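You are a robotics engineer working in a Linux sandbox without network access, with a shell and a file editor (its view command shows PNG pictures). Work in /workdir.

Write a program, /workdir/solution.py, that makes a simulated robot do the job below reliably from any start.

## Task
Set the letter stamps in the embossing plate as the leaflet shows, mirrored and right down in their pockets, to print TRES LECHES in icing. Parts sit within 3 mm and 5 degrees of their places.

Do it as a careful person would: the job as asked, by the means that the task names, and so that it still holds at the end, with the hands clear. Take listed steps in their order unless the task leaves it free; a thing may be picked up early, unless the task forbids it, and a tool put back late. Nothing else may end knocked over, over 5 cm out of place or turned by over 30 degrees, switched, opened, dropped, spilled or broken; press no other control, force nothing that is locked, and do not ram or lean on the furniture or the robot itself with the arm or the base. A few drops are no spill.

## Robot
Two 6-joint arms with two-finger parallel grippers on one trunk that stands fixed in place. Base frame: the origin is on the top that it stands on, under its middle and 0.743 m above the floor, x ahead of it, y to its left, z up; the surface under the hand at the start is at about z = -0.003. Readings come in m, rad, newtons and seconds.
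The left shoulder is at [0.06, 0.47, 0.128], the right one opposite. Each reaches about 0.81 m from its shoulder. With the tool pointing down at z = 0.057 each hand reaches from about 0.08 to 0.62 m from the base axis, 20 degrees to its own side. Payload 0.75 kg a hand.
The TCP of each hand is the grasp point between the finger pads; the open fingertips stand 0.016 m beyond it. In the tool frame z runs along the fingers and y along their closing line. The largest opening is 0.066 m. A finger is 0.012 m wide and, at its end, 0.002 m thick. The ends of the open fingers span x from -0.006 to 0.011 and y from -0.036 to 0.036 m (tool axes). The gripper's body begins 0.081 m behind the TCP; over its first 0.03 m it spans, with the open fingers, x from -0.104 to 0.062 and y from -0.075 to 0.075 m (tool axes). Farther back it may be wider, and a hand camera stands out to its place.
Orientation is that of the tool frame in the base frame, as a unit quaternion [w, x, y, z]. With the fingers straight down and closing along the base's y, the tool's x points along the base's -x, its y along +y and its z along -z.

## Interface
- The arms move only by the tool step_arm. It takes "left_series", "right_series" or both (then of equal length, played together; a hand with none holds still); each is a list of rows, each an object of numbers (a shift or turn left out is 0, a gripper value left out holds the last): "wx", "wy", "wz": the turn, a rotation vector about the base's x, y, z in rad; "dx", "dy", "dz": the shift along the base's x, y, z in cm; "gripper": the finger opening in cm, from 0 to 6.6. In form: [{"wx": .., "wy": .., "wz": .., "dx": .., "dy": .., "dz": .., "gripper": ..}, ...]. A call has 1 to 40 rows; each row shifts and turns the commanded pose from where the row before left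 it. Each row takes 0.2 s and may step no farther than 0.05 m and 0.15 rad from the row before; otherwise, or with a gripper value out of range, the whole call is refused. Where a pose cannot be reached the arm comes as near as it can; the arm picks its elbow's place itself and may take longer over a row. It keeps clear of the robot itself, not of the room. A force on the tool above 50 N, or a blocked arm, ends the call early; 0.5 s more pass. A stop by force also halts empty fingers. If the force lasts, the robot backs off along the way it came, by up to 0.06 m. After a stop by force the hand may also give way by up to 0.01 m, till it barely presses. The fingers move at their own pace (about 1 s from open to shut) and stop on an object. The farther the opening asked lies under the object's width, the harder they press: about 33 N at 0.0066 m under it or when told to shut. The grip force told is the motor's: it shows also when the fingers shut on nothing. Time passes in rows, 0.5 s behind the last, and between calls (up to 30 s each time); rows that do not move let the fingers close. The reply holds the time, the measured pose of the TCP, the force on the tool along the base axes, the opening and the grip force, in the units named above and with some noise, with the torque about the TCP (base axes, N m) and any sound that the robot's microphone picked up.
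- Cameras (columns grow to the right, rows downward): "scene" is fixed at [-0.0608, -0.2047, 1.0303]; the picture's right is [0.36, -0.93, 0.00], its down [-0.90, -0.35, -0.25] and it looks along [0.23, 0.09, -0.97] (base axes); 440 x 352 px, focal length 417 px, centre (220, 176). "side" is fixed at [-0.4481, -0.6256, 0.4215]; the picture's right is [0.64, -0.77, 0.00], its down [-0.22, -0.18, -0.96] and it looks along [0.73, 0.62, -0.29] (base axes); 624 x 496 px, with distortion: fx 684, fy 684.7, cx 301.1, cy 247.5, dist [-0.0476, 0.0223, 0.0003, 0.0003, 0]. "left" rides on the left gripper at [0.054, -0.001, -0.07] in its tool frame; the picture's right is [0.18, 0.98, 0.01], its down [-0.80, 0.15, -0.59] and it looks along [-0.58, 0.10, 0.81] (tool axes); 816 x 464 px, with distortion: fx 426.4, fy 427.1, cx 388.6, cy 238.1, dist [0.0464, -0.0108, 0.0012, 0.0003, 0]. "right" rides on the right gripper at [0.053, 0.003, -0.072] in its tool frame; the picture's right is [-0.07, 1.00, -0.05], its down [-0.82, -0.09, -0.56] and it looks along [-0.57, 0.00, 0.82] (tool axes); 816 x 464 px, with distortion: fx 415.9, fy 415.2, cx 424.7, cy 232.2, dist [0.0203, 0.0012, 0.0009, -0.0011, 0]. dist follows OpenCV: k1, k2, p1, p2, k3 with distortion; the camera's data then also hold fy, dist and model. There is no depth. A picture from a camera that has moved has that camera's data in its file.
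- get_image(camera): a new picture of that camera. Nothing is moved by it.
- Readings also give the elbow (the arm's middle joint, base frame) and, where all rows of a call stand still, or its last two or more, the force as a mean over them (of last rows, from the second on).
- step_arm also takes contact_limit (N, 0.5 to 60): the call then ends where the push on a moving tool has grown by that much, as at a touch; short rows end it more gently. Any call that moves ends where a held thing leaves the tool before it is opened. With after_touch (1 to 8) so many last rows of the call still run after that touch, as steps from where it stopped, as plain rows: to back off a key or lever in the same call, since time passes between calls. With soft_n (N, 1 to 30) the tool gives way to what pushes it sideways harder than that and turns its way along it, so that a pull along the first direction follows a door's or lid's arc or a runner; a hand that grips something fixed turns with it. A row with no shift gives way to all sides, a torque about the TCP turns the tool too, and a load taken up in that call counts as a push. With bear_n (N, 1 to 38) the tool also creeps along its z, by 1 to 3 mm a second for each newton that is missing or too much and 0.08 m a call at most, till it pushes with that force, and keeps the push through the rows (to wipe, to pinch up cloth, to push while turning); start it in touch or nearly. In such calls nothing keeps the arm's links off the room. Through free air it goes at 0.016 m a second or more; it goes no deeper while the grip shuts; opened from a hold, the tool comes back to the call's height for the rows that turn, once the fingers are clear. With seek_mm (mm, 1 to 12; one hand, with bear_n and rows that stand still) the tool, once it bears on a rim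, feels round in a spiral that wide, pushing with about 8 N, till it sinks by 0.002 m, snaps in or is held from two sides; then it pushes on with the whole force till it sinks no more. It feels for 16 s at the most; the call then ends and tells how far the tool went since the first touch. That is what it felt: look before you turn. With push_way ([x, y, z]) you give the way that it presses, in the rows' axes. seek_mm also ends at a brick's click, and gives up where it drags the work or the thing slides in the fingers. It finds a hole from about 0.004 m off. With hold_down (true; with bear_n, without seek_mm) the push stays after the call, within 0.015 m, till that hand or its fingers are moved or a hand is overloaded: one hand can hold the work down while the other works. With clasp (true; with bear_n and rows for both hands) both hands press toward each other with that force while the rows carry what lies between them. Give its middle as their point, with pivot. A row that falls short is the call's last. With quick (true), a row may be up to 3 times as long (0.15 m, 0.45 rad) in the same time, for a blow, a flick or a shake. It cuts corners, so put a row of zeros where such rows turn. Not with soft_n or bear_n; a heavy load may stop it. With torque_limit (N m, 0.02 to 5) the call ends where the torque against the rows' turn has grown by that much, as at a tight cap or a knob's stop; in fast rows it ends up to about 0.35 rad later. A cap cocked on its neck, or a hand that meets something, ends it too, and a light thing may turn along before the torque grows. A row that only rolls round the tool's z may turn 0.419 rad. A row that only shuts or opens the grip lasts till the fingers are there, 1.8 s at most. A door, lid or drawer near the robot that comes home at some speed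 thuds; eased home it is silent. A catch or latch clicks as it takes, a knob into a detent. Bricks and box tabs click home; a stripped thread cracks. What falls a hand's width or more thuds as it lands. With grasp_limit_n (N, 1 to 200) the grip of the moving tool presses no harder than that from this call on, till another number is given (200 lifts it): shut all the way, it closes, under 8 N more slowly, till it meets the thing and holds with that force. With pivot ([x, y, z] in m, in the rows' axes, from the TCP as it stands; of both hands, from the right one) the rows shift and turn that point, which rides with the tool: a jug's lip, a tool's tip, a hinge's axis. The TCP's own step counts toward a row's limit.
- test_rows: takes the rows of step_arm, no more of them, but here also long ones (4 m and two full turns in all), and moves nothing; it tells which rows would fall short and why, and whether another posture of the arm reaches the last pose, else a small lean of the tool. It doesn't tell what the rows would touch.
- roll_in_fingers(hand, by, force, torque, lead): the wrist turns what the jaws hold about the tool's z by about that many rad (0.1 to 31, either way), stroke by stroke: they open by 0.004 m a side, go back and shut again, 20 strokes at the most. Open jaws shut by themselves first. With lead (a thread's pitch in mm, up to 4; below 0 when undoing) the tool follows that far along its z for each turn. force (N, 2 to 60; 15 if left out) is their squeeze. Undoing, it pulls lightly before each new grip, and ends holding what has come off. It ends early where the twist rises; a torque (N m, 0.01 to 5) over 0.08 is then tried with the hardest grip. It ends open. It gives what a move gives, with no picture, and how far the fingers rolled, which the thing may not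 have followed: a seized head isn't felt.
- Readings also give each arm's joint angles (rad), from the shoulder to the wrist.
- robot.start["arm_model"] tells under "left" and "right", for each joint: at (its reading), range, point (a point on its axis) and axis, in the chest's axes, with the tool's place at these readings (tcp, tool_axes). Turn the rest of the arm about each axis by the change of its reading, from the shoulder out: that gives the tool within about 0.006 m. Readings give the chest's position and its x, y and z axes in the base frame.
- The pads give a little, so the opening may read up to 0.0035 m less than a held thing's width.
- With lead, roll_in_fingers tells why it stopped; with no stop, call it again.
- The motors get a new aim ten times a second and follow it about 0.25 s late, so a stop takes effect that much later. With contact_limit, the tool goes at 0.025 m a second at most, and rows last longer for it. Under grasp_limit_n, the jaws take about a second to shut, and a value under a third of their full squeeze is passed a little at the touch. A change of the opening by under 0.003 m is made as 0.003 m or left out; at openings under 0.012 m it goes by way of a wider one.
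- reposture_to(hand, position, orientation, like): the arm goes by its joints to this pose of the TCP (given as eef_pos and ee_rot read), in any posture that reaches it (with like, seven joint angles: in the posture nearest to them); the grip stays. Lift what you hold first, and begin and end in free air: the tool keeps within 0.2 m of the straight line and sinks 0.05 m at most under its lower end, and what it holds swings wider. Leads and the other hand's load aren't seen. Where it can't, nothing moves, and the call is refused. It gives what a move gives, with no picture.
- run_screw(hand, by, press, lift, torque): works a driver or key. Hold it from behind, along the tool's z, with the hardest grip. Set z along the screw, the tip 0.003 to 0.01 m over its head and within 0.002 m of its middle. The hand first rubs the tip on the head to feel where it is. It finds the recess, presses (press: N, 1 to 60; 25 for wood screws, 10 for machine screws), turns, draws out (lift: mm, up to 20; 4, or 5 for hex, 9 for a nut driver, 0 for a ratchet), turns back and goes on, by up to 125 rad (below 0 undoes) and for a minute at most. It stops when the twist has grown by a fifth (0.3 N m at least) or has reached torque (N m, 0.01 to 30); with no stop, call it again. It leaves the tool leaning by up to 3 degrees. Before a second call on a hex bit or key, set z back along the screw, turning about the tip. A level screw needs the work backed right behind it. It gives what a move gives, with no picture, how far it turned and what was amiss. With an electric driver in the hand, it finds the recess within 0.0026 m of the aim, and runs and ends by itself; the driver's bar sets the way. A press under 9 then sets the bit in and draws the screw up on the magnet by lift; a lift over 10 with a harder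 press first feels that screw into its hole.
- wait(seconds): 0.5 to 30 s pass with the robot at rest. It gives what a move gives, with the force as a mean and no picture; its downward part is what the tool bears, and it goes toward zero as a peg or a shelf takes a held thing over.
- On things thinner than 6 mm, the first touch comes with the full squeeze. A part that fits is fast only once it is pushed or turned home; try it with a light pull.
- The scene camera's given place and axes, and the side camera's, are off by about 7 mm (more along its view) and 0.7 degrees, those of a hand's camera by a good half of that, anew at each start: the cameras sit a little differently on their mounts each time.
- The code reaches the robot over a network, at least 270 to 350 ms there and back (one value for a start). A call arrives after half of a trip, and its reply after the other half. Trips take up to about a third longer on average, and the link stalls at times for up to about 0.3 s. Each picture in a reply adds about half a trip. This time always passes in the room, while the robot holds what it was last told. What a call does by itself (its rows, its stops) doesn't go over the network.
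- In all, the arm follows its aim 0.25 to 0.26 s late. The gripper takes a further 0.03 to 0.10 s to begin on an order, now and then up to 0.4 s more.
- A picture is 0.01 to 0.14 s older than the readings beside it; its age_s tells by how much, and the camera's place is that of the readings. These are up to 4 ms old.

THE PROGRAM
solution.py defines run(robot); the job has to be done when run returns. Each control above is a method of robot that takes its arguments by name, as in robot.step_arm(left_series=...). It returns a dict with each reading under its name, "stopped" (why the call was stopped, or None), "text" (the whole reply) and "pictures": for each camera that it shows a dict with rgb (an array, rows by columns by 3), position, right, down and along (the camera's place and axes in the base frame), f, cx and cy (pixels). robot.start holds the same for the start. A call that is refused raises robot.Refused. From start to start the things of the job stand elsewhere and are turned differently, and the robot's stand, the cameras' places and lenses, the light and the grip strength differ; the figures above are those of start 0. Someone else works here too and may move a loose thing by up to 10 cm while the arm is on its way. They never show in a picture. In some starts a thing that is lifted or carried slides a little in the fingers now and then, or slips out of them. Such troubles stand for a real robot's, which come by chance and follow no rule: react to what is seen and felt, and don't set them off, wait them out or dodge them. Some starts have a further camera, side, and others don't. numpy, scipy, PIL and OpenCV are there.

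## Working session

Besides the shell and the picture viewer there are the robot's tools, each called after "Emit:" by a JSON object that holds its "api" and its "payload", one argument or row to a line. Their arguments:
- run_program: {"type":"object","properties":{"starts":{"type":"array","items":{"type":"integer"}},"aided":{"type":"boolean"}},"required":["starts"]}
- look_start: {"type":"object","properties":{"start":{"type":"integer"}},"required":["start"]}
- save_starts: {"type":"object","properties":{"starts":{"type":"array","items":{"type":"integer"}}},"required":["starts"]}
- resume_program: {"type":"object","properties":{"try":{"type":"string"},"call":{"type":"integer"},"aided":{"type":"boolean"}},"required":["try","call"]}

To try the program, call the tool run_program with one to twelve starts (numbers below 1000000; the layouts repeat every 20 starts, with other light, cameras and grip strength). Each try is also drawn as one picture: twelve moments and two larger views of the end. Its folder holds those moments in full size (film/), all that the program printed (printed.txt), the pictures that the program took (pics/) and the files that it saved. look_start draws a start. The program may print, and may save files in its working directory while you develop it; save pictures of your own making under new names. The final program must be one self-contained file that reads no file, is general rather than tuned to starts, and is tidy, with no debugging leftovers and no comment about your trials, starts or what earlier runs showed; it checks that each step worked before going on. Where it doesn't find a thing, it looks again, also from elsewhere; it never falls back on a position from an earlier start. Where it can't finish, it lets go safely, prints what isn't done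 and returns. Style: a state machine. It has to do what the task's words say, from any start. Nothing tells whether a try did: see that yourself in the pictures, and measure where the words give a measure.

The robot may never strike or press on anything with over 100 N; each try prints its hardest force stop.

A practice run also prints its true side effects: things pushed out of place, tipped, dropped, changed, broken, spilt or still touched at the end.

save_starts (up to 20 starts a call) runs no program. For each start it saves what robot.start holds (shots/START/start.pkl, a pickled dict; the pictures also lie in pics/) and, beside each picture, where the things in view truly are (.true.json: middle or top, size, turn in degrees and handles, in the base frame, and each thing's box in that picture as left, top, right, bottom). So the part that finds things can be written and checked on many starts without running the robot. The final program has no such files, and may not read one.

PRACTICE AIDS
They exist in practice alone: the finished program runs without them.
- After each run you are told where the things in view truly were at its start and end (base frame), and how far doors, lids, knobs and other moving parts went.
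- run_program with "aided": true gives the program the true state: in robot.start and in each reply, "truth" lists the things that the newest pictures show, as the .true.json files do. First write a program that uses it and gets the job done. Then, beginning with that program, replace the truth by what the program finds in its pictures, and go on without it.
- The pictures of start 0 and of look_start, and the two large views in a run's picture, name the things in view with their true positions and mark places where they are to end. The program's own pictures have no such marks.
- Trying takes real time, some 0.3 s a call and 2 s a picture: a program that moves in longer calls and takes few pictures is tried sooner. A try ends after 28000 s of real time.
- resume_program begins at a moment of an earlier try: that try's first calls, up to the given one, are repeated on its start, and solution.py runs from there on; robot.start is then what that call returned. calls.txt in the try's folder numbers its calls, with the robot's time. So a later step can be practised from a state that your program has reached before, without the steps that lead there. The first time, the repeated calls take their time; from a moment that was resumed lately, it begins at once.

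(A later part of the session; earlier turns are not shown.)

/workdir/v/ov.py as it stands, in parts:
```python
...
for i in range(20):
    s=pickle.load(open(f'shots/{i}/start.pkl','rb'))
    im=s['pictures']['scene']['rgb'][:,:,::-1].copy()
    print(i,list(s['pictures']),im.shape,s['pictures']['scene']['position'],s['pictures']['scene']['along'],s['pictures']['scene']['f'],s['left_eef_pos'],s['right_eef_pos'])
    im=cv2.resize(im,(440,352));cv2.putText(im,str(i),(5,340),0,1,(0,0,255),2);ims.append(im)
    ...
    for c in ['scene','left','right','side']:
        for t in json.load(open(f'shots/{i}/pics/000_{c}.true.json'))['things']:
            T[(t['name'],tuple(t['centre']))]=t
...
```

View /workdir/v/scenes0.png

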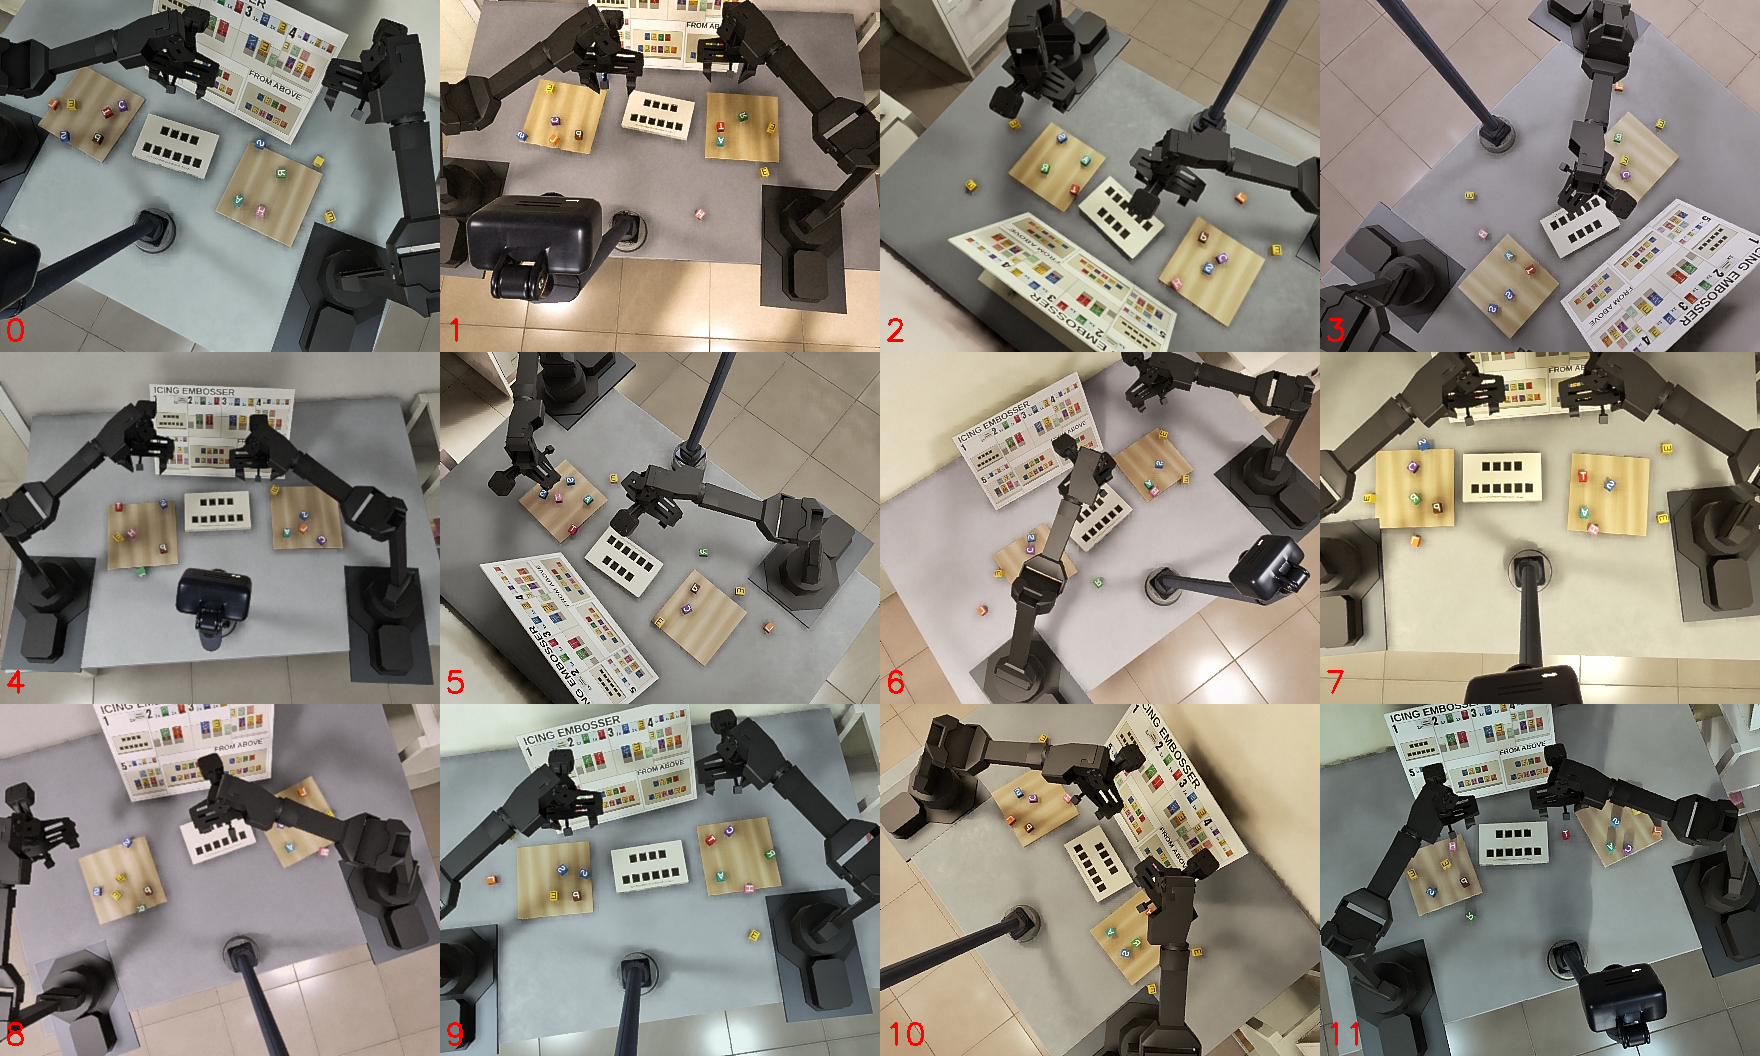

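View /workdir/v/scenes1.png

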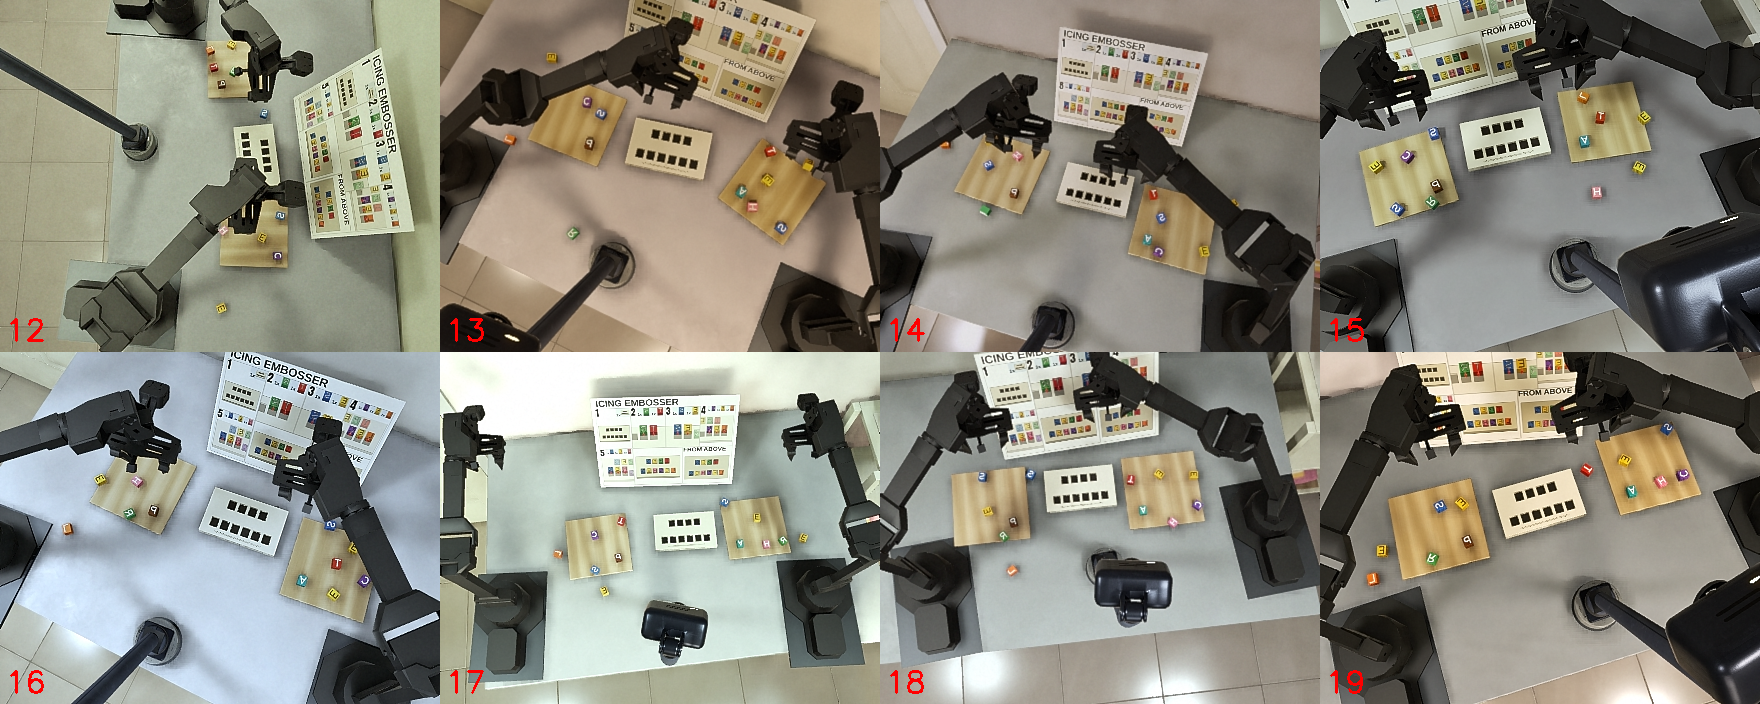

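```bash
cd /workdir; cat > v/ov2.py <<'E'
import pickle,cv2,numpy as np,json
for cam in ['left','right','side']:
    ims=[]
    for i in range(20):
        s=pickle.load(open(f'shots/{i}/start.pkl','rb'))
        p=s['pictures'][cam]
        im=p['rgb'][:,:,::-1].copy()
        if cam!='side':
            from scipy.spatial.transform import Rotation as R
            q=s[cam+'_ee_rot'];Rt=R.from_quat([*q[1:],q[0]]).as_matrix()
            print(cam,i,im.shape,np.round(Rt.T@(p['position']-s[cam+'_eef_pos']),4),np.round(Rt.T@p['along'],3),np.round(Rt.T@p['right'],3),p['f'],p['cx'],p['cy'],p.get('dist'))
        im=cv2.resize(im,(490,278) if cam!='side' else (420,334));cv2.putText(im,str(i),(5,270),0,1,(0,0,255),2);ims.append(im)
    cv2.imwrite(f'v/{cam}s.png',np.vstack([np.hstack(ims[j*4:j*4+4]) for j in range(5)]))
for i in range(17,20):
    T={}
    for c in ['scene','left','right','side']:
        for t in json.load(open(f'shots/{i}/pics/000_{c}.true.json'))['things']:
            T[(t['name'],tuple(t['centre']))]=t
    for t in T.values(): print(i,t)
E
python3 v/ov2.py
```

```text
left 0 (464, 816, 3) [ 0.0543 -0.0024 -0.071 ] [-0.579  0.097  0.809] [0.178 0.984 0.01 ] 426.4 388.6 238.1 [ 0.0464 -0.0108  0.0012  0.0003  0.    ]
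left 1 (464, 816, 3) [ 0.0496 -0.0037 -0.0727] [-0.62   0.064  0.782] [ 0.102  0.995 -0.001] 376.5 397.5 240.0 [ 0.0133  0.0029 -0.0007 -0.0005  0.    ]
left 2 (464, 816, 3) [ 0.0495 -0.0018 -0.0734] [-0.607  0.098  0.789] [ 0.123  0.992 -0.029] 420.1 421.0 224.2 [ 0.0792 -0.0198  0.0011  0.001   0.    ]
left 3 (464, 816, 3) [ 0.0542 -0.0015 -0.0728] [-0.509 -0.014  0.861] [0.09  0.993 0.07 ] 437.6 400.1 240.1 [ 0.0575 -0.0076 -0.0012 -0.0002  0.    ]
left 4 (464, 816, 3) [ 0.0552 -0.0064 -0.0737] [-0.517  0.086  0.852] [ 0.153  0.988 -0.007] 439.8 415.7 218.3 [ 0.0193  0.0042 -0.0005  0.0003  0.    ]
left 5 (464, 816, 3) [ 0.0513 -0.0064 -0.0715] [-0.623  0.031  0.782] [0.074 0.997 0.02 ] 388.1 411.3 225.2 [ 0.0192  0.0012  0.0019 -0.0005  0.    ]
left 6 (464, 816, 3) [ 0.0507 -0.007  -0.074 ] [-0.584 -0.     0.812] [0.071 0.996 0.051] 368.6 404.9 239.7 [ 0.0722 -0.0145  0.0004  0.0004  0.    ]
left 7 (464, 816, 3) [ 0.0487 -0.0094 -0.0695] [-0.556 -0.     0.831] [0.105 0.992 0.07 ] 442.8 396.6 232.3 [ 0.0333 -0.0053  0.0007  0.0006  0.    ]
left 8 (464, 816, 3) [ 0.0527 -0.006  -0.0682] [-0.633 -0.027  0.774] [-0.022  1.     0.016] 413.5 418.0 243.0 [ 0.0379 -0.0048  0.0006  0.0004  0.    ]
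left 9 (464, 816, 3) [ 0.0454  0.0018 -0.0703] [-0.586  0.045  0.809] [0.12  0.992 0.032] 456.2 422.0 235.7 [0.0492 0.0025 0.0006 0.0004 0.    ]
left 10 (464, 816, 3) [ 0.0461 -0.0071 -0.0724] [-0.569  0.093  0.817] [0.173 0.985 0.008] 369.7 422.2 230.7 [ 0.0874 -0.0206  0.0003 -0.001   0.    ]
left 11 (464, 816, 3) [ 0.0457 -0.0026 -0.0719] [-0.618 -0.001  0.786] [0.104 0.991 0.083] 390.1 414.7 218.1 [ 0.053  -0.0129 -0.0008 -0.0001  0.    ]
left 12 (464, 816, 3) [ 0.0511 -0.0046 -0.0694] [-0.579  0.068  0.813] [ 0.047  0.998 -0.051] 377.7 426.6 238.4 [ 0.0507 -0.0262  0.      0.0009  0.    ]
left 13 (464, 816, 3) [ 0.0513 -0.0074 -0.0702] [-0.552  0.086  0.83 ] [ 0.047  0.996 -0.072] 402.5 412.3 228.5 [ 0.0151 -0.009  -0.0015 -0.0006  0.    ]
left 14 (464, 816, 3) [ 0.0431 -0.007  -0.0687] [-0.567  0.055  0.822] [ 0.032  0.999 -0.044] 459.8 415.8 238.9 [ 0.0298 -0.0243 -0.0014 -0.001   0.    ]
left 15 (464, 816, 3) [ 0.0499 -0.0051 -0.0724] [-0.561  0.078  0.824] [0.148 0.989 0.007] 422.8 390.3 234.4 [ 0.052  -0.0275 -0.0003 -0.0001  0.    ]
left 16 (464, 816, 3) [ 0.0476 -0.0048 -0.0688] [-0.628  0.062  0.775] [0.106 0.994 0.006] 377.4 401.9 230.2 [ 0.0141 -0.0058  0.0001 -0.      0.    ]
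left 17 (464, 816, 3) [ 0.0481 -0.0084 -0.0686] [-0.605  0.071  0.793] [0.16  0.986 0.034] 432.2 420.6 231.1 [ 0.0475 -0.0131 -0.0002 -0.0007  0.    ]
left 18 (464, 816, 3) [ 0.0449 -0.0058 -0.0682] [-0.562  0.027  0.827] [0.133 0.989 0.058] 434.8 410.8 229.2 [ 0.0825 -0.022   0.0006  0.0002  0.    ]
left 19 (464, 816, 3) [ 0.0505 -0.0034 -0.0709] [-0.555 -0.016  0.831] [0.083 0.994 0.074] 361.6 409.1 236.4 [ 0.0364 -0.0071 -0.0003  0.0017  0.    ]
right 0 (464, 816, 3) [ 0.0526  0.0024 -0.0711] [-0.567  0.     0.823] [-0.074  0.996 -0.051] 415.9 424.7 232.2 [ 0.0203  0.0012  0.0009 -0.0011  0.    ]
right 1 (464, 816, 3) [ 0.0488 -0.0024 -0.0722] [-0.58  -0.08   0.811] [-0.157  0.987 -0.015] 398.1 427.0 243.0 [ 0.0704 -0.0231  0.0008  0.      0.    ]
right 2 (464, 816, 3) [ 0.0541  0.0021 -0.0721] [-0.513 -0.019  0.858] [-0.067  0.998 -0.018] 385.6 401.4 232.2 [ 0.0665 -0.0272 -0.0016 -0.0003  0.    ]
right 3 (464, 816, 3) [ 0.054   0.0046 -0.0715] [-0.514  0.03   0.857] [-0.038  0.998 -0.058] 370.5 388.5 234.6 [ 0.0615 -0.0302  0.0003  0.0004  0.    ]
right 4 (464, 816, 3) [ 0.0483 -0.0031 -0.0671] [-0.62  -0.066  0.782] [-0.072  0.997  0.027] 378.8 401.9 234.9 [ 0.0782 -0.027  -0.0007  0.0008  0.    ]
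right 5 (464, 816, 3) [ 0.0497  0.003  -0.0717] [-0.62  -0.042  0.783] [-0.015  0.999  0.042] 408.9 416.2 229.9 [ 0.0446 -0.0256  0.0003  0.0004  0.    ]
right 6 (464, 816, 3) [ 0.0535 -0.002  -0.0676] [-0.538 -0.042  0.842] [-0.135  0.99  -0.037] 424.6 383.5 227.8 [ 0.0343 -0.0164  0.0005  0.0011  0.    ]
right 7 (464, 816, 3) [ 0.0501  0.0054 -0.0684] [-0.531  0.034  0.846] [ 0.018  0.999 -0.029] 455.1 385.2 238.7 [ 0.0673 -0.0014  0.0022  0.0011  0.    ]
right 8 (464, 816, 3) [ 0.0491 -0.0001 -0.0692] [-0.622 -0.039  0.782] [-0.061  0.998  0.002] 370.8 414.7 238.6 [ 0.0325 -0.0012  0.001  -0.0011  0.    ]
right 9 (464, 816, 3) [ 0.0511 -0.0025 -0.0688] [-0.62   0.005  0.785] [0.038 0.999 0.024] 377.6 383.5 218.1 [ 0.0818 -0.0292 -0.0007  0.0007  0.    ]
right 10 (464, 816, 3) [ 0.048  -0.001  -0.0635] [-0.595 -0.018  0.803] [0.027 0.999 0.042] 367.3 429.6 238.3 [ 0.0717 -0.0116  0.0004 -0.0015  0.    ]
right 11 (464, 816, 3) [ 0.0442  0.0038 -0.0671] [-0.605 -0.094  0.791] [-0.132  0.991  0.017] 394.9 408.5 224.8 [ 0.0804 -0.0228 -0.0007  0.0002  0.    ]
right 12 (464, 816, 3) [ 0.0545  0.0075 -0.07  ] [-0.548 -0.088  0.832] [-0.044  0.996  0.076] 411.8 406.2 235.3 [ 0.0439 -0.0285  0.0007 -0.0011  0.    ]
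right 13 (464, 816, 3) [ 0.0472  0.0058 -0.0662] [-0.528  0.02   0.849] [-0.08   0.994 -0.074] 373.3 399.0 244.3 [ 0.0569 -0.0076 -0.0014 -0.0003  0.    ]
right 14 (464, 816, 3) [ 0.0484  0.0001 -0.0704] [-0.572  0.022  0.82 ] [-0.026  0.999 -0.044] 392.8 399.9 245.1 [ 0.0279  0.0095  0.0007 -0.      0.    ]
right 15 (464, 816, 3) [ 0.0509  0.0038 -0.0693] [-0.531 -0.006  0.847] [-0.125  0.99  -0.072] 386.2 408.9 245.9 [ 0.0153  0.0067 -0.0005 -0.0009  0.    ]
right 16 (464, 816, 3) [ 0.0508  0.0035 -0.0716] [-0.573 -0.059  0.818] [-0.084  0.996  0.013] 423.1 413.4 230.6 [ 0.0651 -0.019  -0.001  -0.0002  0.    ]
right 17 (464, 816, 3) [ 0.0488  0.0019 -0.0695] [-0.516  0.032  0.856] [ 0.058  0.998 -0.002] 408.2 417.2 231.2 [ 0.0694 -0.0312 -0.0009 -0.0001  0.    ]
right 18 (464, 816, 3) [ 0.0523  0.0018 -0.0683] [-0.527 -0.093  0.845] [-0.127  0.991  0.03 ] 427.4 400.5 234.9 [ 0.047  -0.0081  0.     -0.0007  0.    ]
right 19 (464, 816, 3) [ 0.047  -0.0002 -0.0689] [-0.601 -0.092  0.794] [-0.018  0.995  0.101] 438.1 422.9 231.0 [ 0.0623 -0.0036  0.0018 -0.0024  0.    ]
17 {'name': 'embossing plate', 'centre': [0.28, -0.079, 0.001], 'size': [0.196, 0.12, 0.019], 'yaw': -89.0, 'tilt': 0, 'foot_top_z': [-0.008, 0.011], 'box': [356, 286, 450, 353]}
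17 {'name': 'letter t stamp', 'centre': [0.321, 0.125, 0.01], 'size': [0.02, 0.024, 0.02], 'yaw': 71.0, 'tilt': 0, 'foot_top_z': [0.0, 0.02], 'box': [434, 265, 450, 280]}
17 {'name': 'letter r stamp', 'centre': [0.23, -0.387, 0.011], 'size': [0.02, 0.024, 0.02], 'yaw': -61.0, 'tilt': 0, 'foot_top_z': [0.0, 0.021], 'box': [314, 400, 341, 427]}
17 {'name': 'letter e stamp', 'centre': [0.313, -0.314, 0.01], 'size': [0.02, 0.024, 0.02], 'yaw': 90.0, 'tilt': 0, 'foot_top_z': [0.0, 0.02], 'box': [402, 377, 426, 402]}
17 {'name': 'letter s stamp', 'centre': [0.372, -0.216, 0.011], 'size': [0.02, 0.024, 0.02], 'yaw': 145.0, 'tilt': 0, 'foot_top_z': [0.0, 0.021], 'box': [457, 346, 482, 370]}
17 {'name': 'letter l stamp', 'centre': [0.222, 0.329, 0.002], 'size': [0.02, 0.024, 0.02], 'yaw': -14.0, 'tilt': 0, 'foot_top_z': [-0.008, 0.012], 'box': [393, 238, 406, 248]}
17 {'name': 'letter e stamp', 'centre': [0.239, -0.456, 0.002], 'size': [0.02, 0.024, 0.02], 'yaw': 63.0, 'tilt': 0, 'foot_top_z': [-0.008, 0.012], 'box': [304, 443, 336, 477]}
17 {'name': 'letter c stamp', 'centre': [0.278, 0.212, 0.011], 'size': [0.02, 0.024, 0.02], 'yaw': -78.0, 'tilt': 0, 'foot_top_z': [0.0, 0.021], 'box': [414, 250, 429, 263]}
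17 {'name': 'letter h stamp', 'centre': [0.221, -0.333, 0.01], 'size': [0.02, 0.024, 0.02], 'yaw': -86.0, 'tilt': 0, 'foot_top_z': [0.0, 0.02], 'box': [318, 376, 342, 399]}
17 {'name': 'letter e stamp', 'centre': [0.095, 0.181, 0.002], 'size': [0.02, 0.024, 0.02], 'yaw': -68.0, 'tilt': 0, 'foot_top_z': [-0.008, 0.012], 'box': [319, 252, 332, 265]}
17 {'name': 'letter s stamp', 'centre': [0.161, 0.209, 0.011], 'size': [0.02, 0.024, 0.02], 'yaw': -34.0, 'tilt': 0, 'foot_top_z': [0.0, 0.021], 'box': [354, 246, 369, 259]}
17 {'name': 'letter board', 'centre': [0.285, -0.306, -0.004], 'size': [0.199, 0.199, 0.009], 'yaw': -86.0, 'tilt': 0, 'foot_top_z': [-0.008, 0.0], 'box': [288, 347, 486, 455]}
17 {'name': 'letter a stamp', 'centre': [0.227, -0.251, 0.01], 'size': [0.02, 0.024, 0.02], 'yaw': 94.0, 'tilt': 0, 'foot_top_z': [0.0, 0.021], 'box': [339, 347, 360, 368]}
17 {'name': 'stamp board', 'centre': [0.246, 0.202, -0.004], 'size': [0.199, 0.199, 0.009], 'yaw': -84.0, 'tilt': 0, 'foot_top_z': [-0.008, 0.0], 'box': [348, 245, 461, 285]}
17 {'name': 'door lever', 'centre': [0.675, 0.796, 0.272], 'handles': [[0.595, 0.821, 0.274]], 'moves': 'turns', 'axis': [-1.0, -0.07, 0.0], 'pivot': [0.658, 0.756, 0.272], 'now': -0.0, 'shut_open': [0.0, 40.0], 'box': [565, 99, 600, 111]}
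18 {'name': 'embossing plate', 'centre': [0.236, 0.027, 0.008], 'size': [0.196, 0.12, 0.019], 'yaw': -95.0, 'tilt': 0, 'foot_top_z': [-0.002, 0.017], 'box': [300, 246, 438, 333]}
18 {'name': 'letter t stamp', 'centre': [0.232, -0.119, 0.016], 'size': [0.02, 0.024, 0.02], 'yaw': 70.0, 'tilt': 0, 'foot_top_z': [0.006, 0.026], 'box': [416, 319, 439, 340]}
18 {'name': 'letter r stamp', 'centre': [0.139, 0.259, 0.017], 'size': [0.02, 0.024, 0.02], 'yaw': -60.0, 'tilt': 0, 'foot_top_z': [0.006, 0.027], 'box': [229, 228, 246, 245]}
18 {'name': 'letter e stamp', 'centre': [0.218, 0.293, 0.016], 'size': [0.02, 0.024, 0.02], 'yaw': -170.0, 'tilt': 0, 'foot_top_z': [0.006, 0.026], 'box': [261, 212, 278, 227]}
18 {'name': 'letter s stamp', 'centre': [0.305, 0.158, 0.008], 'size': [0.02, 0.024, 0.02], 'yaw': -126.0, 'tilt': 0, 'foot_top_z': [-0.002, 0.018], 'box': [345, 234, 361, 249]}
18 {'name': 'letter l stamp', 'centre': [0.042, 0.252, 0.008], 'size': [0.02, 0.024, 0.02], 'yaw': -153.0, 'tilt': 0, 'foot_top_z': [-0.002, 0.018], 'box': [175, 247, 195, 265]}
18 {'name': 'letter e stamp', 'centre': [0.211, -0.295, 0.016], 'size': [0.02, 0.024, 0.02], 'yaw': -13.0, 'tilt': 0, 'foot_top_z': [0.006, 0.026], 'box': [505, 400, 536, 430]}
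18 {'name': 'letter c stamp', 'centre': [0.123, -0.287, 0.017], 'size': [0.02, 0.024, 0.02], 'yaw': -48.0, 'tilt': 0, 'foot_top_z': [0.006, 0.027], 'box': [442, 423, 465, 455]}
18 {'name': 'letter h stamp', 'centre': [0.088, -0.207, 0.016], 'size': [0.02, 0.024, 0.02], 'yaw': -50.0, 'tilt': 0, 'foot_top_z': [0.006, 0.026], 'box': [369, 392, 392, 421]}
18 {'name': 'letter e stamp', 'centre': [0.232, -0.201, 0.016], 'size': [0.02, 0.024, 0.02], 'yaw': -46.0, 'tilt': 0, 'foot_top_z': [0.006, 0.026], 'box': [463, 350, 482, 376]}
18 {'name': 'letter s stamp', 'centre': [0.321, 0.293, 0.017], 'size': [0.02, 0.024, 0.02], 'yaw': 73.0, 'tilt': 0, 'foot_top_z': [0.006, 0.027], 'box': [311, 201, 326, 214]}
18 {'name': 'embosser leaflet', 'centre': [0.465, -0.004, 0.141], 'size': [0.452, 0.207, 0.286], 'yaw': -91.0, 'tilt': 0, 'foot_top_z': [-0.002, 0.284], 'box': [360, 55, 628, 349]}
18 {'name': 'letter board', 'centre': [0.191, -0.202, 0.002], 'size': [0.212, 0.212, 0.008], 'yaw': -95.0, 'tilt': 0, 'foot_top_z': [-0.002, 0.006], 'box': [327, 316, 552, 474]}
18 {'name': 'letter a stamp', 'centre': [0.138, -0.134, 0.016], 'size': [0.02, 0.024, 0.02], 'yaw': 85.0, 'tilt': 0, 'foot_top_z': [0.006, 0.027], 'box': [364, 345, 389, 371]}
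18 {'name': 'letter p stamp', 'centre': [0.173, 0.227, 0.017], 'size': [0.02, 0.024, 0.02], 'yaw': -87.0, 'tilt': 0, 'foot_top_z': [0.006, 0.027], 'box': [256, 230, 274, 247]}
18 {'name': 'stamp board', 'centre': [0.237, 0.286, 0.002], 'size': [0.212, 0.212, 0.008], 'yaw': -95.0, 'tilt': 0, 'foot_top_z': [-0.002, 0.006], 'box': [208, 193, 361, 264]}
19 {'name': 'embossing plate', 'centre': [0.27, 0.045, 0.005], 'size': [0.196, 0.12, 0.019], 'yaw': -92.0, 'tilt': 0, 'foot_top_z': [-0.004, 0.015], 'box': [246, 271, 357, 327]}
19 {'name': 'letter t stamp', 'centre': [0.314, -0.092, 0.006], 'size': [0.02, 0.024, 0.02], 'yaw': 125.0, 'tilt': 0, 'foot_top_z': [-0.004, 0.016], 'box': [294, 264, 310, 273]}
19 {'name': 'letter r stamp', 'centre': [0.215, 0.318, 0.015], 'size': [0.02, 0.024, 0.02], 'yaw': 53.0, 'tilt': 0, 'foot_top_z': [0.004, 0.025], 'box': [273, 357, 299, 382]}
19 {'name': 'letter e stamp', 'centre': [0.306, -0.186, 0.014], 'size': [0.02, 0.024, 0.02], 'yaw': -49.0, 'tilt': 0, 'foot_top_z': [0.004, 0.024], 'box': [311, 247, 327, 260]}
19 {'name': 'letter s stamp', 'centre': [0.353, -0.317, 0.015], 'size': [0.02, 0.024, 0.02], 'yaw': 122.0, 'tilt': 0, 'foot_top_z': [0.004, 0.025], 'box': [306, 231, 320, 243]}
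19 {'name': 'letter l stamp', 'centre': [0.214, 0.458, 0.006], 'size': [0.02, 0.024, 0.02], 'yaw': -93.0, 'tilt': 0, 'foot_top_z': [-0.004, 0.016], 'box': [226, 425, 258, 457]}
19 {'name': 'letter e stamp', 'centre': [0.323, 0.218, 0.014], 'size': [0.02, 0.024, 0.02], 'yaw': -62.0, 'tilt': 0, 'foot_top_z': [0.004, 0.024], 'box': [221, 319, 242, 338]}
19 {'name': 'letter c stamp', 'centre': [0.225, -0.303, 0.014], 'size': [0.02, 0.024, 0.02], 'yaw': 179.0, 'tilt': 0, 'foot_top_z': [0.004, 0.025], 'box': [366, 236, 377, 248]}
19 {'name': 'letter h stamp', 'centre': [0.226, -0.247, 0.014], 'size': [0.02, 0.024, 0.02], 'yaw': -80.0, 'tilt': 0, 'foot_top_z': [0.004, 0.024], 'box': [360, 243, 372, 254]}
19 {'name': 'letter e stamp', 'centre': [0.272, 0.423, 0.006], 'size': [0.02, 0.024, 0.02], 'yaw': -105.0, 'tilt': 0, 'foot_top_z': [-0.004, 0.016], 'box': [185, 400, 216, 430]}
19 {'name': 'letter s stamp', 'centre': [0.333, 0.269, 0.015], 'size': [0.02, 0.024, 0.02], 'yaw': 11.0, 'tilt': 0, 'foot_top_z': [0.004, 0.025], 'box': [198, 331, 219, 353]}
19 {'name': 'stamp board', 'centre': [0.289, 0.288, 0.0], 'size': [0.204, 0.204, 0.009], 'yaw': -93.0, 'tilt': 0, 'foot_top_z': [-0.004, 0.004], 'box': [115, 321, 339, 418]}
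19 {'name': 'letter p stamp', 'centre': [0.229, 0.23, 0.015], 'size': [0.02, 0.024, 0.02], 'yaw': -85.0, 'tilt': 0, 'foot_top_z': [0.004, 0.025], 'box': [285, 329, 306, 349]}
19 {'name': 'letter a stamp', 'centre': [0.225, -0.171, 0.014], 'size': [0.02, 0.024, 0.02], 'yaw': 87.0, 'tilt': 0, 'foot_top_z': [0.004, 0.025], 'box': [352, 252, 366, 265]}
19 {'name': 'embosser leaflet', 'centre': [0.546, 0.059, 0.123], 'size': [0.404, 0.185, 0.255], 'yaw': -104.0, 'tilt': 0, 'foot_top_z': [-0.004, 0.251], 'box': [-6, 129, 257, 344]}
19 {'name': 'letter board', 'centre': [0.277, -0.235, 0.0], 'size': [0.204, 0.204, 0.009], 'yaw': -93.0, 'tilt': 0, 'foot_top_z': [-0.004, 0.004], 'box': [274, 239, 384, 274]}
```

View /workdir/v/lefts.png

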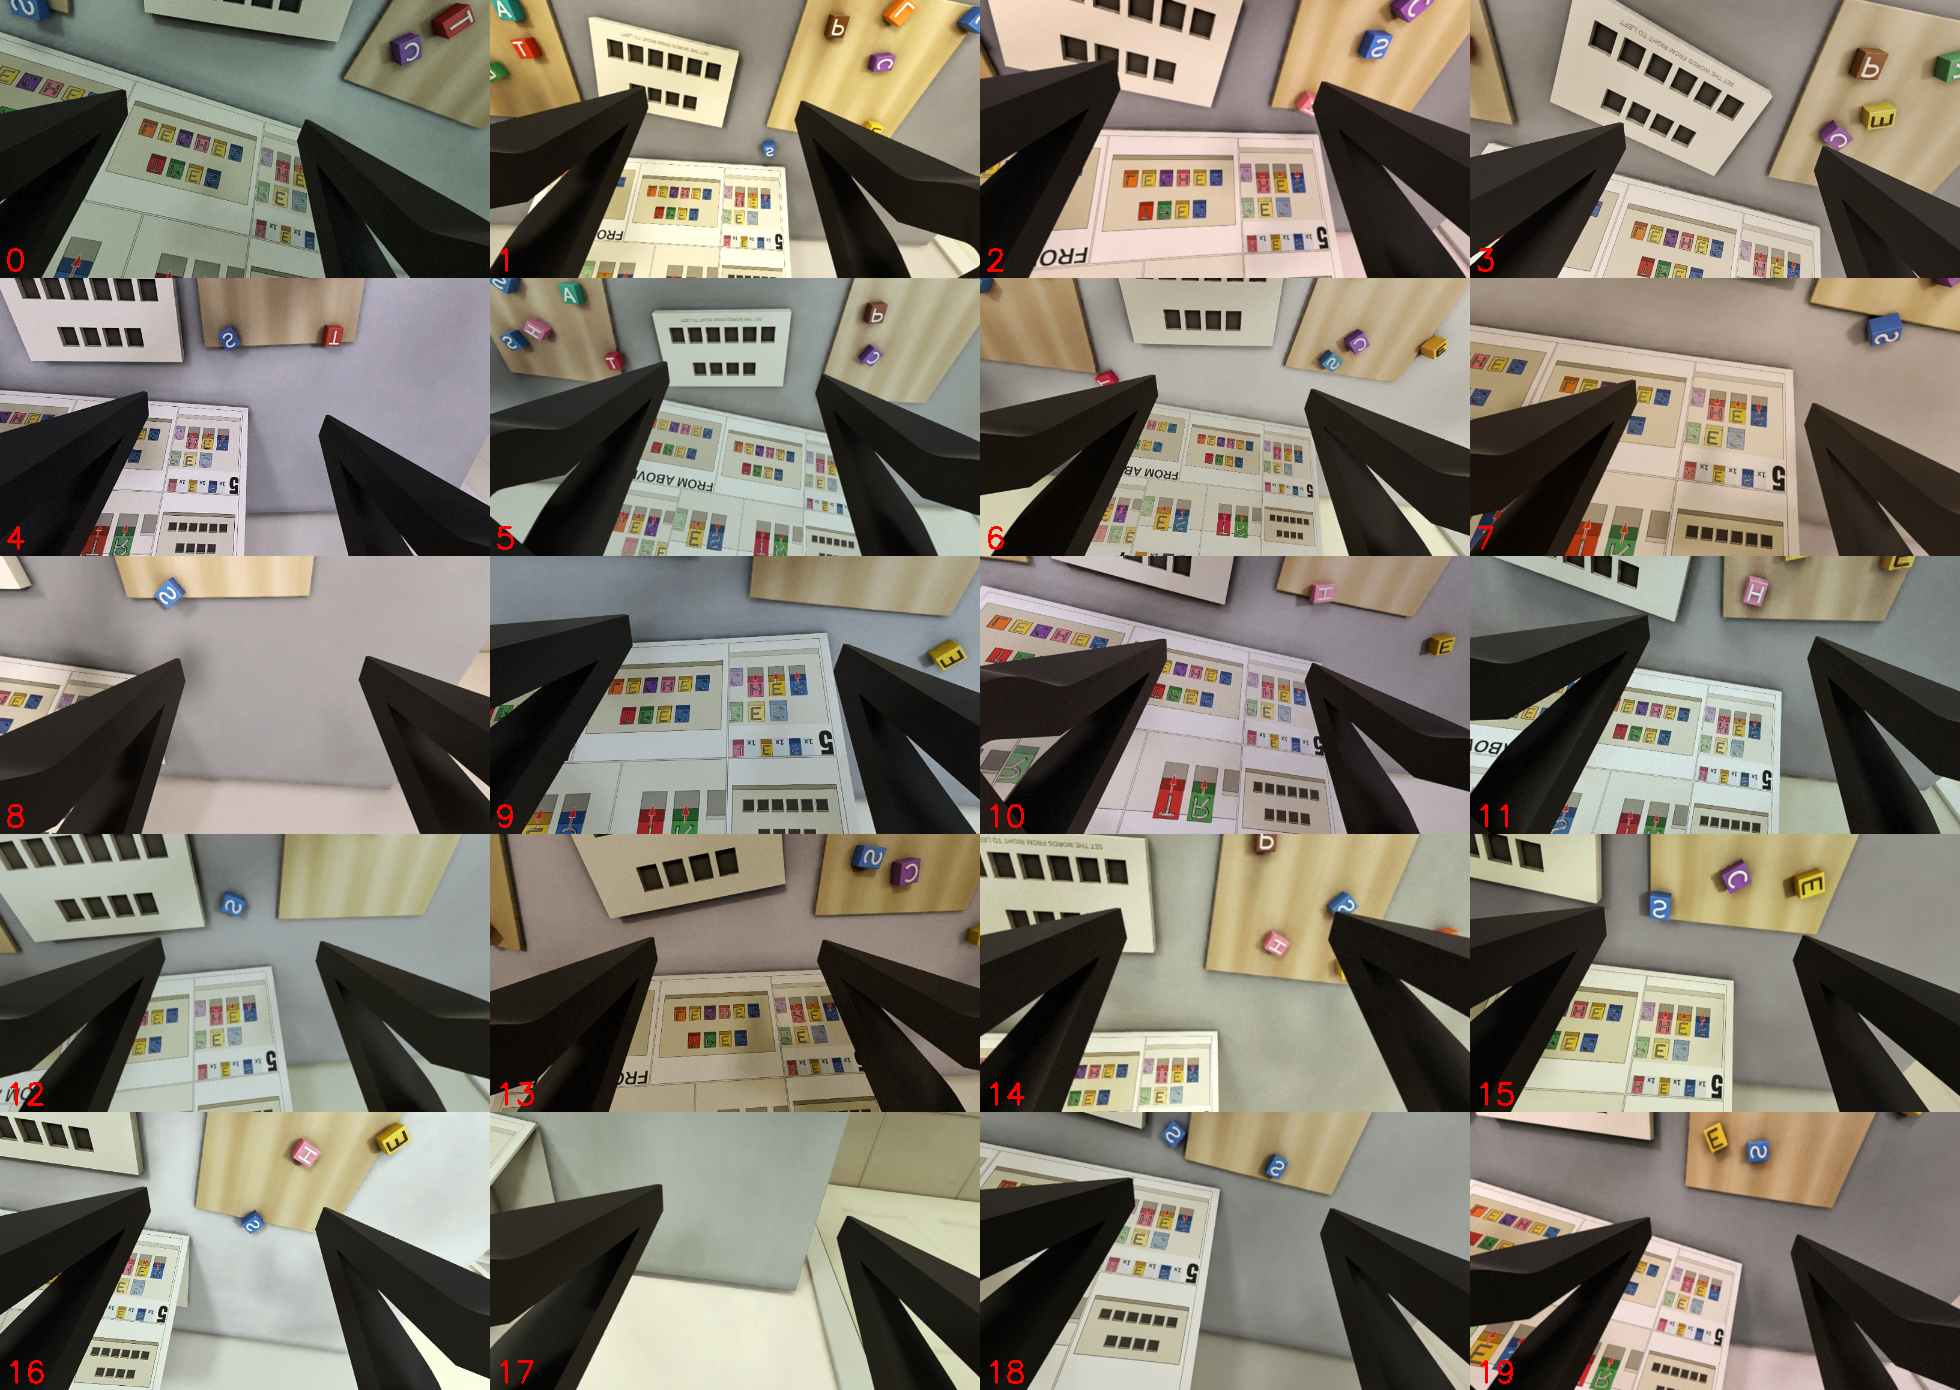

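Emit:
{"api": "save_starts", "payload": {
  "starts": [20,21,22,23,24,25,26,27,28,29,30,31,32,33,34,35,36,37,38,39]
}}

```text
shots/20: start.pkl, pics/000_scene.true.json, pics/000_right.true.json, pics/000_left.true.json, pics/000_side.true.json
shots/21: start.pkl, pics/000_scene.true.json, pics/000_right.true.json, pics/000_left.true.json, pics/000_side.true.json
shots/22: start.pkl, pics/000_scene.true.json, pics/000_right.true.json, pics/000_left.true.json, pics/000_side.true.json
shots/23: start.pkl, pics/000_scene.true.json, pics/000_right.true.json, pics/000_left.true.json, pics/000_side.true.json
shots/24: start.pkl, pics/000_scene.true.json, pics/000_right.true.json, pics/000_left.true.json, pics/000_side.true.json
shots/25: start.pkl, pics/000_scene.true.json, pics/000_right.true.json, pics/000_left.true.json, pics/000_side.true.json
shots/26: start.pkl, pics/000_scene.true.json, pics/000_right.true.json, pics/000_left.true.json, pics/000_side.true.json
shots/27: start.pkl, pics/000_scene.true.json, pics/000_right.true.json, pics/000_left.true.json, pics/000_side.true.json
shots/28: start.pkl, pics/000_scene.true.json, pics/000_right.true.json, pics/000_left.true.json, pics/000_side.true.json
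shots/29: start.pkl, pics/000_scene.true.json, pics/000_right.true.json, pics/000_left.true.json, pics/000_side.true.json
shots/30: start.pkl, pics/000_scene.true.json, pics/000_right.true.json, pics/000_left.true.json, pics/000_side.true.json
shots/31: start.pkl, pics/000_scene.true.json, pics/000_right.true.json, pics/000_left.true.json, pics/000_side.true.json
shots/32: start.pkl, pics/000_scene.true.json, pics/000_right.true.json, pics/000_left.true.json, pics/000_side.true.json
shots/33: start.pkl, pics/000_scene.true.json, pics/000_right.true.json, pics/000_left.true.json, pics/000_side.true.json
shots/34: start.pkl, pics/000_scene.true.json, pics/000_right.true.json, pics/000_left.true.json, pics/000_side.true.json
shots/35: start.pkl, pics/000_scene.true.json, pics/000_right.true.json, pics/000_left.true.json, pics/000_side.true.json
shots/36: start.pkl, pics/000_scene.true.json, pics/000_right.true.json, pics/000_left.true.json, pics/000_side.true.json
shots/37: start.pkl, pics/000_scene.true.json, pics/000_right.true.json, pics/000_left.true.json, pics/000_side.true.json
shots/38: start.pkl, pics/000_scene.true.json, pics/000_right.true.json, pics/000_left.true.json, pics/000_side.true.json
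shots/39: start.pkl, pics/000_scene.true.json, pics/000_right.true.json, pics/000_left.true.json, pics/000_side.true.json
```

```bash
cd /workdir; cat > v/tr.py <<'E'
import json,glob,sys
def truth(i):
    T={}
    for f in glob.glob(f'/workdir/shots/{i}/pics/*.true.json'):
        for t in json.load(open(f))['things']:
            if 'size' in t: T[(t['name'],tuple(t['centre']))]=t
    return list(T.values())
if __name__=='__main__':
  for i in map(int,sys.argv[1:]):
    T=truth(i)
    print(i,len(glob.glob(f'/workdir/shots/{i}/pics/*.true.json')),' '.join(f"{t['name'][7] if t['name'].endswith('stamp') else t['name'][-5:]}({t['centre'][0]:.2f},{t['centre'][1]:.2f},{t['yaw']:.0f}{',T%d'%t['tilt'] if t['tilt'] else ''})" for t in sorted(T,key=lambda t:t['name'])))
E
python3 v/tr.py 0 20 1 21 4 24 7 27
cat > solution.py <<'E'
import numpy as np, time
def run(robot):
    s=robot.start
    def show(r):
        print(r['time'], r['stopped'], list(r['pictures']), r['left_eef_pos'], r['left_ee_rot'], r['left_contact_force'], r['left_width'], r['left_joint angles'])
    r=robot.step_arm(left_series=[{'dz':2,'dx':-2}]*3)
    print(r['text']); show(r); print([k for k in r])
    r=robot.get_image(camera='left'); print(r['text']); print([k for k in r])
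    r=robot.step_arm(left_series=[{'wy':-0.1}]*3+[{}]*2); show(r)
    r=robot.get_image(camera='left')
    r=robot.step_arm(left_series=[{'wy':0.1}]*7+[{}]*2); show(r)
    r=robot.get_image(camera='left')
    r=robot.test_rows(left_series=[{'dx':100}]); print(r)
    r=robot.test_rows(left_series=[{'dx':1}]); print(r)
    r=robot.wait(seconds=1); print(r['text'])
    print(r.get('truth'))
    print([a for a in dir(robot) if not a.startswith('_')])
E
```

```text
0 4 aflet(0.47,-0.03,-98) plate(0.22,0.03,-87) a(0.14,-0.17,85) board(0.20,-0.23,-95) c(0.27,0.21,127) e(0.19,-0.39,-49) e(0.32,-0.32,80,T90) e(0.23,0.33,-66) h(0.14,-0.23,-91) l(0.21,0.38,-97) p(0.17,0.23,-91) r(0.25,-0.24,23) s(0.14,0.31,-60) s(0.30,-0.17,-3) t(0.24,0.24,53) board(0.23,0.28,-99)
20 4 aflet(0.47,-0.03,-98) plate(0.22,0.03,-87) a(0.14,-0.17,85) board(0.20,-0.23,-95) c(0.27,0.21,127) e(0.19,-0.39,-49) e(0.32,-0.32,77,T90) e(0.23,0.33,-66) h(0.14,-0.23,-91) l(0.21,0.38,-97) p(0.17,0.23,-91) r(0.25,-0.24,23) s(0.14,0.31,-60) s(0.30,-0.17,-3) t(0.24,0.24,53) board(0.23,0.28,-99)
1 4 aflet(0.62,-0.06,-88) plate(0.35,-0.05,-98) a(0.28,-0.24,91) board(0.34,-0.30,-89) c(0.30,0.25,-169) e(0.20,-0.37,110) e(0.34,-0.39,-109) e(0.41,0.28,-97) h(0.07,-0.19,-124) l(0.24,0.24,-116) p(0.27,0.17,-88) r(0.37,-0.30,27) s(0.47,0.13,106) s(0.25,0.34,157) t(0.33,-0.24,98) board(0.33,0.23,-96)
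21 4 aflet(0.62,-0.06,-88) plate(0.35,-0.05,-98) a(0.28,-0.24,91) board(0.34,-0.30,-89) c(0.30,0.25,-169) e(0.20,-0.37,110) e(0.34,-0.39,-109) e(0.41,0.28,-97) h(0.07,-0.19,-124) l(0.24,0.24,-116) p(0.27,0.17,-88) r(0.37,-0.30,27) s(0.47,0.13,106) s(0.25,0.34,157) t(0.33,-0.24,98) board(0.33,0.23,-96)
4 4 aflet(0.54,0.01,-91) plate(0.33,0.01,-86) a(0.26,-0.20,93) board(0.32,-0.26,-87) c(0.24,-0.30,-47) e(0.23,0.30,136) e(0.48,-0.30,70) e(0.40,-0.16,-115) h(0.24,0.26,-40) l(0.27,-0.24,-127) p(0.20,0.17,-75) r(0.12,0.22,-45,T90) s(0.34,0.18,121) s(0.32,-0.25,142) t(0.33,0.31,-87) board(0.24,0.23,-83)
24 4 aflet(0.54,0.01,-91) plate(0.33,0.01,-86) a(0.26,-0.20,93) board(0.32,-0.26,-87) c(0.24,-0.30,-47) e(0.23,0.30,136) e(0.48,-0.31,69) e(0.40,-0.16,-115) h(0.24,0.26,-40) l(0.27,-0.24,-127) p(0.20,0.17,-75) r(0.12,0.23,-148,T90) s(0.34,0.18,121) s(0.32,-0.25,142) t(0.33,0.31,-87) board(0.24,0.23,-83)
7 4 aflet(0.49,-0.04,-90) plate(0.24,0.05,-94) a(0.13,-0.15,81) board(0.17,-0.21,-99) c(0.29,0.27,51) e(0.10,-0.34,5) e(0.28,-0.37,178) e(0.22,0.38,174,T28) h(0.09,-0.17,145) l(0.10,0.28,68) p(0.18,0.21,-86) r(0.21,0.27,-54) s(0.34,0.24,-145,T31) s(0.20,-0.22,50) t(0.22,-0.15,-94) board(0.24,0.27,-94)
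27 4 aflet(0.49,-0.04,-90) plate(0.24,0.05,-94) a(0.13,-0.15,81) board(0.17,-0.21,-99) c(0.29,0.27,51) e(0.10,-0.34,5) e(0.28,-0.37,178) e(0.23,0.39,177) h(0.09,-0.17,145) l(0.10,0.28,68) p(0.18,0.21,-86) r(0.21,0.27,-54) s(0.34,0.24,-147,T27) s(0.20,-0.22,50) t(0.22,-0.15,-94) board(0.24,0.27,-94)
```

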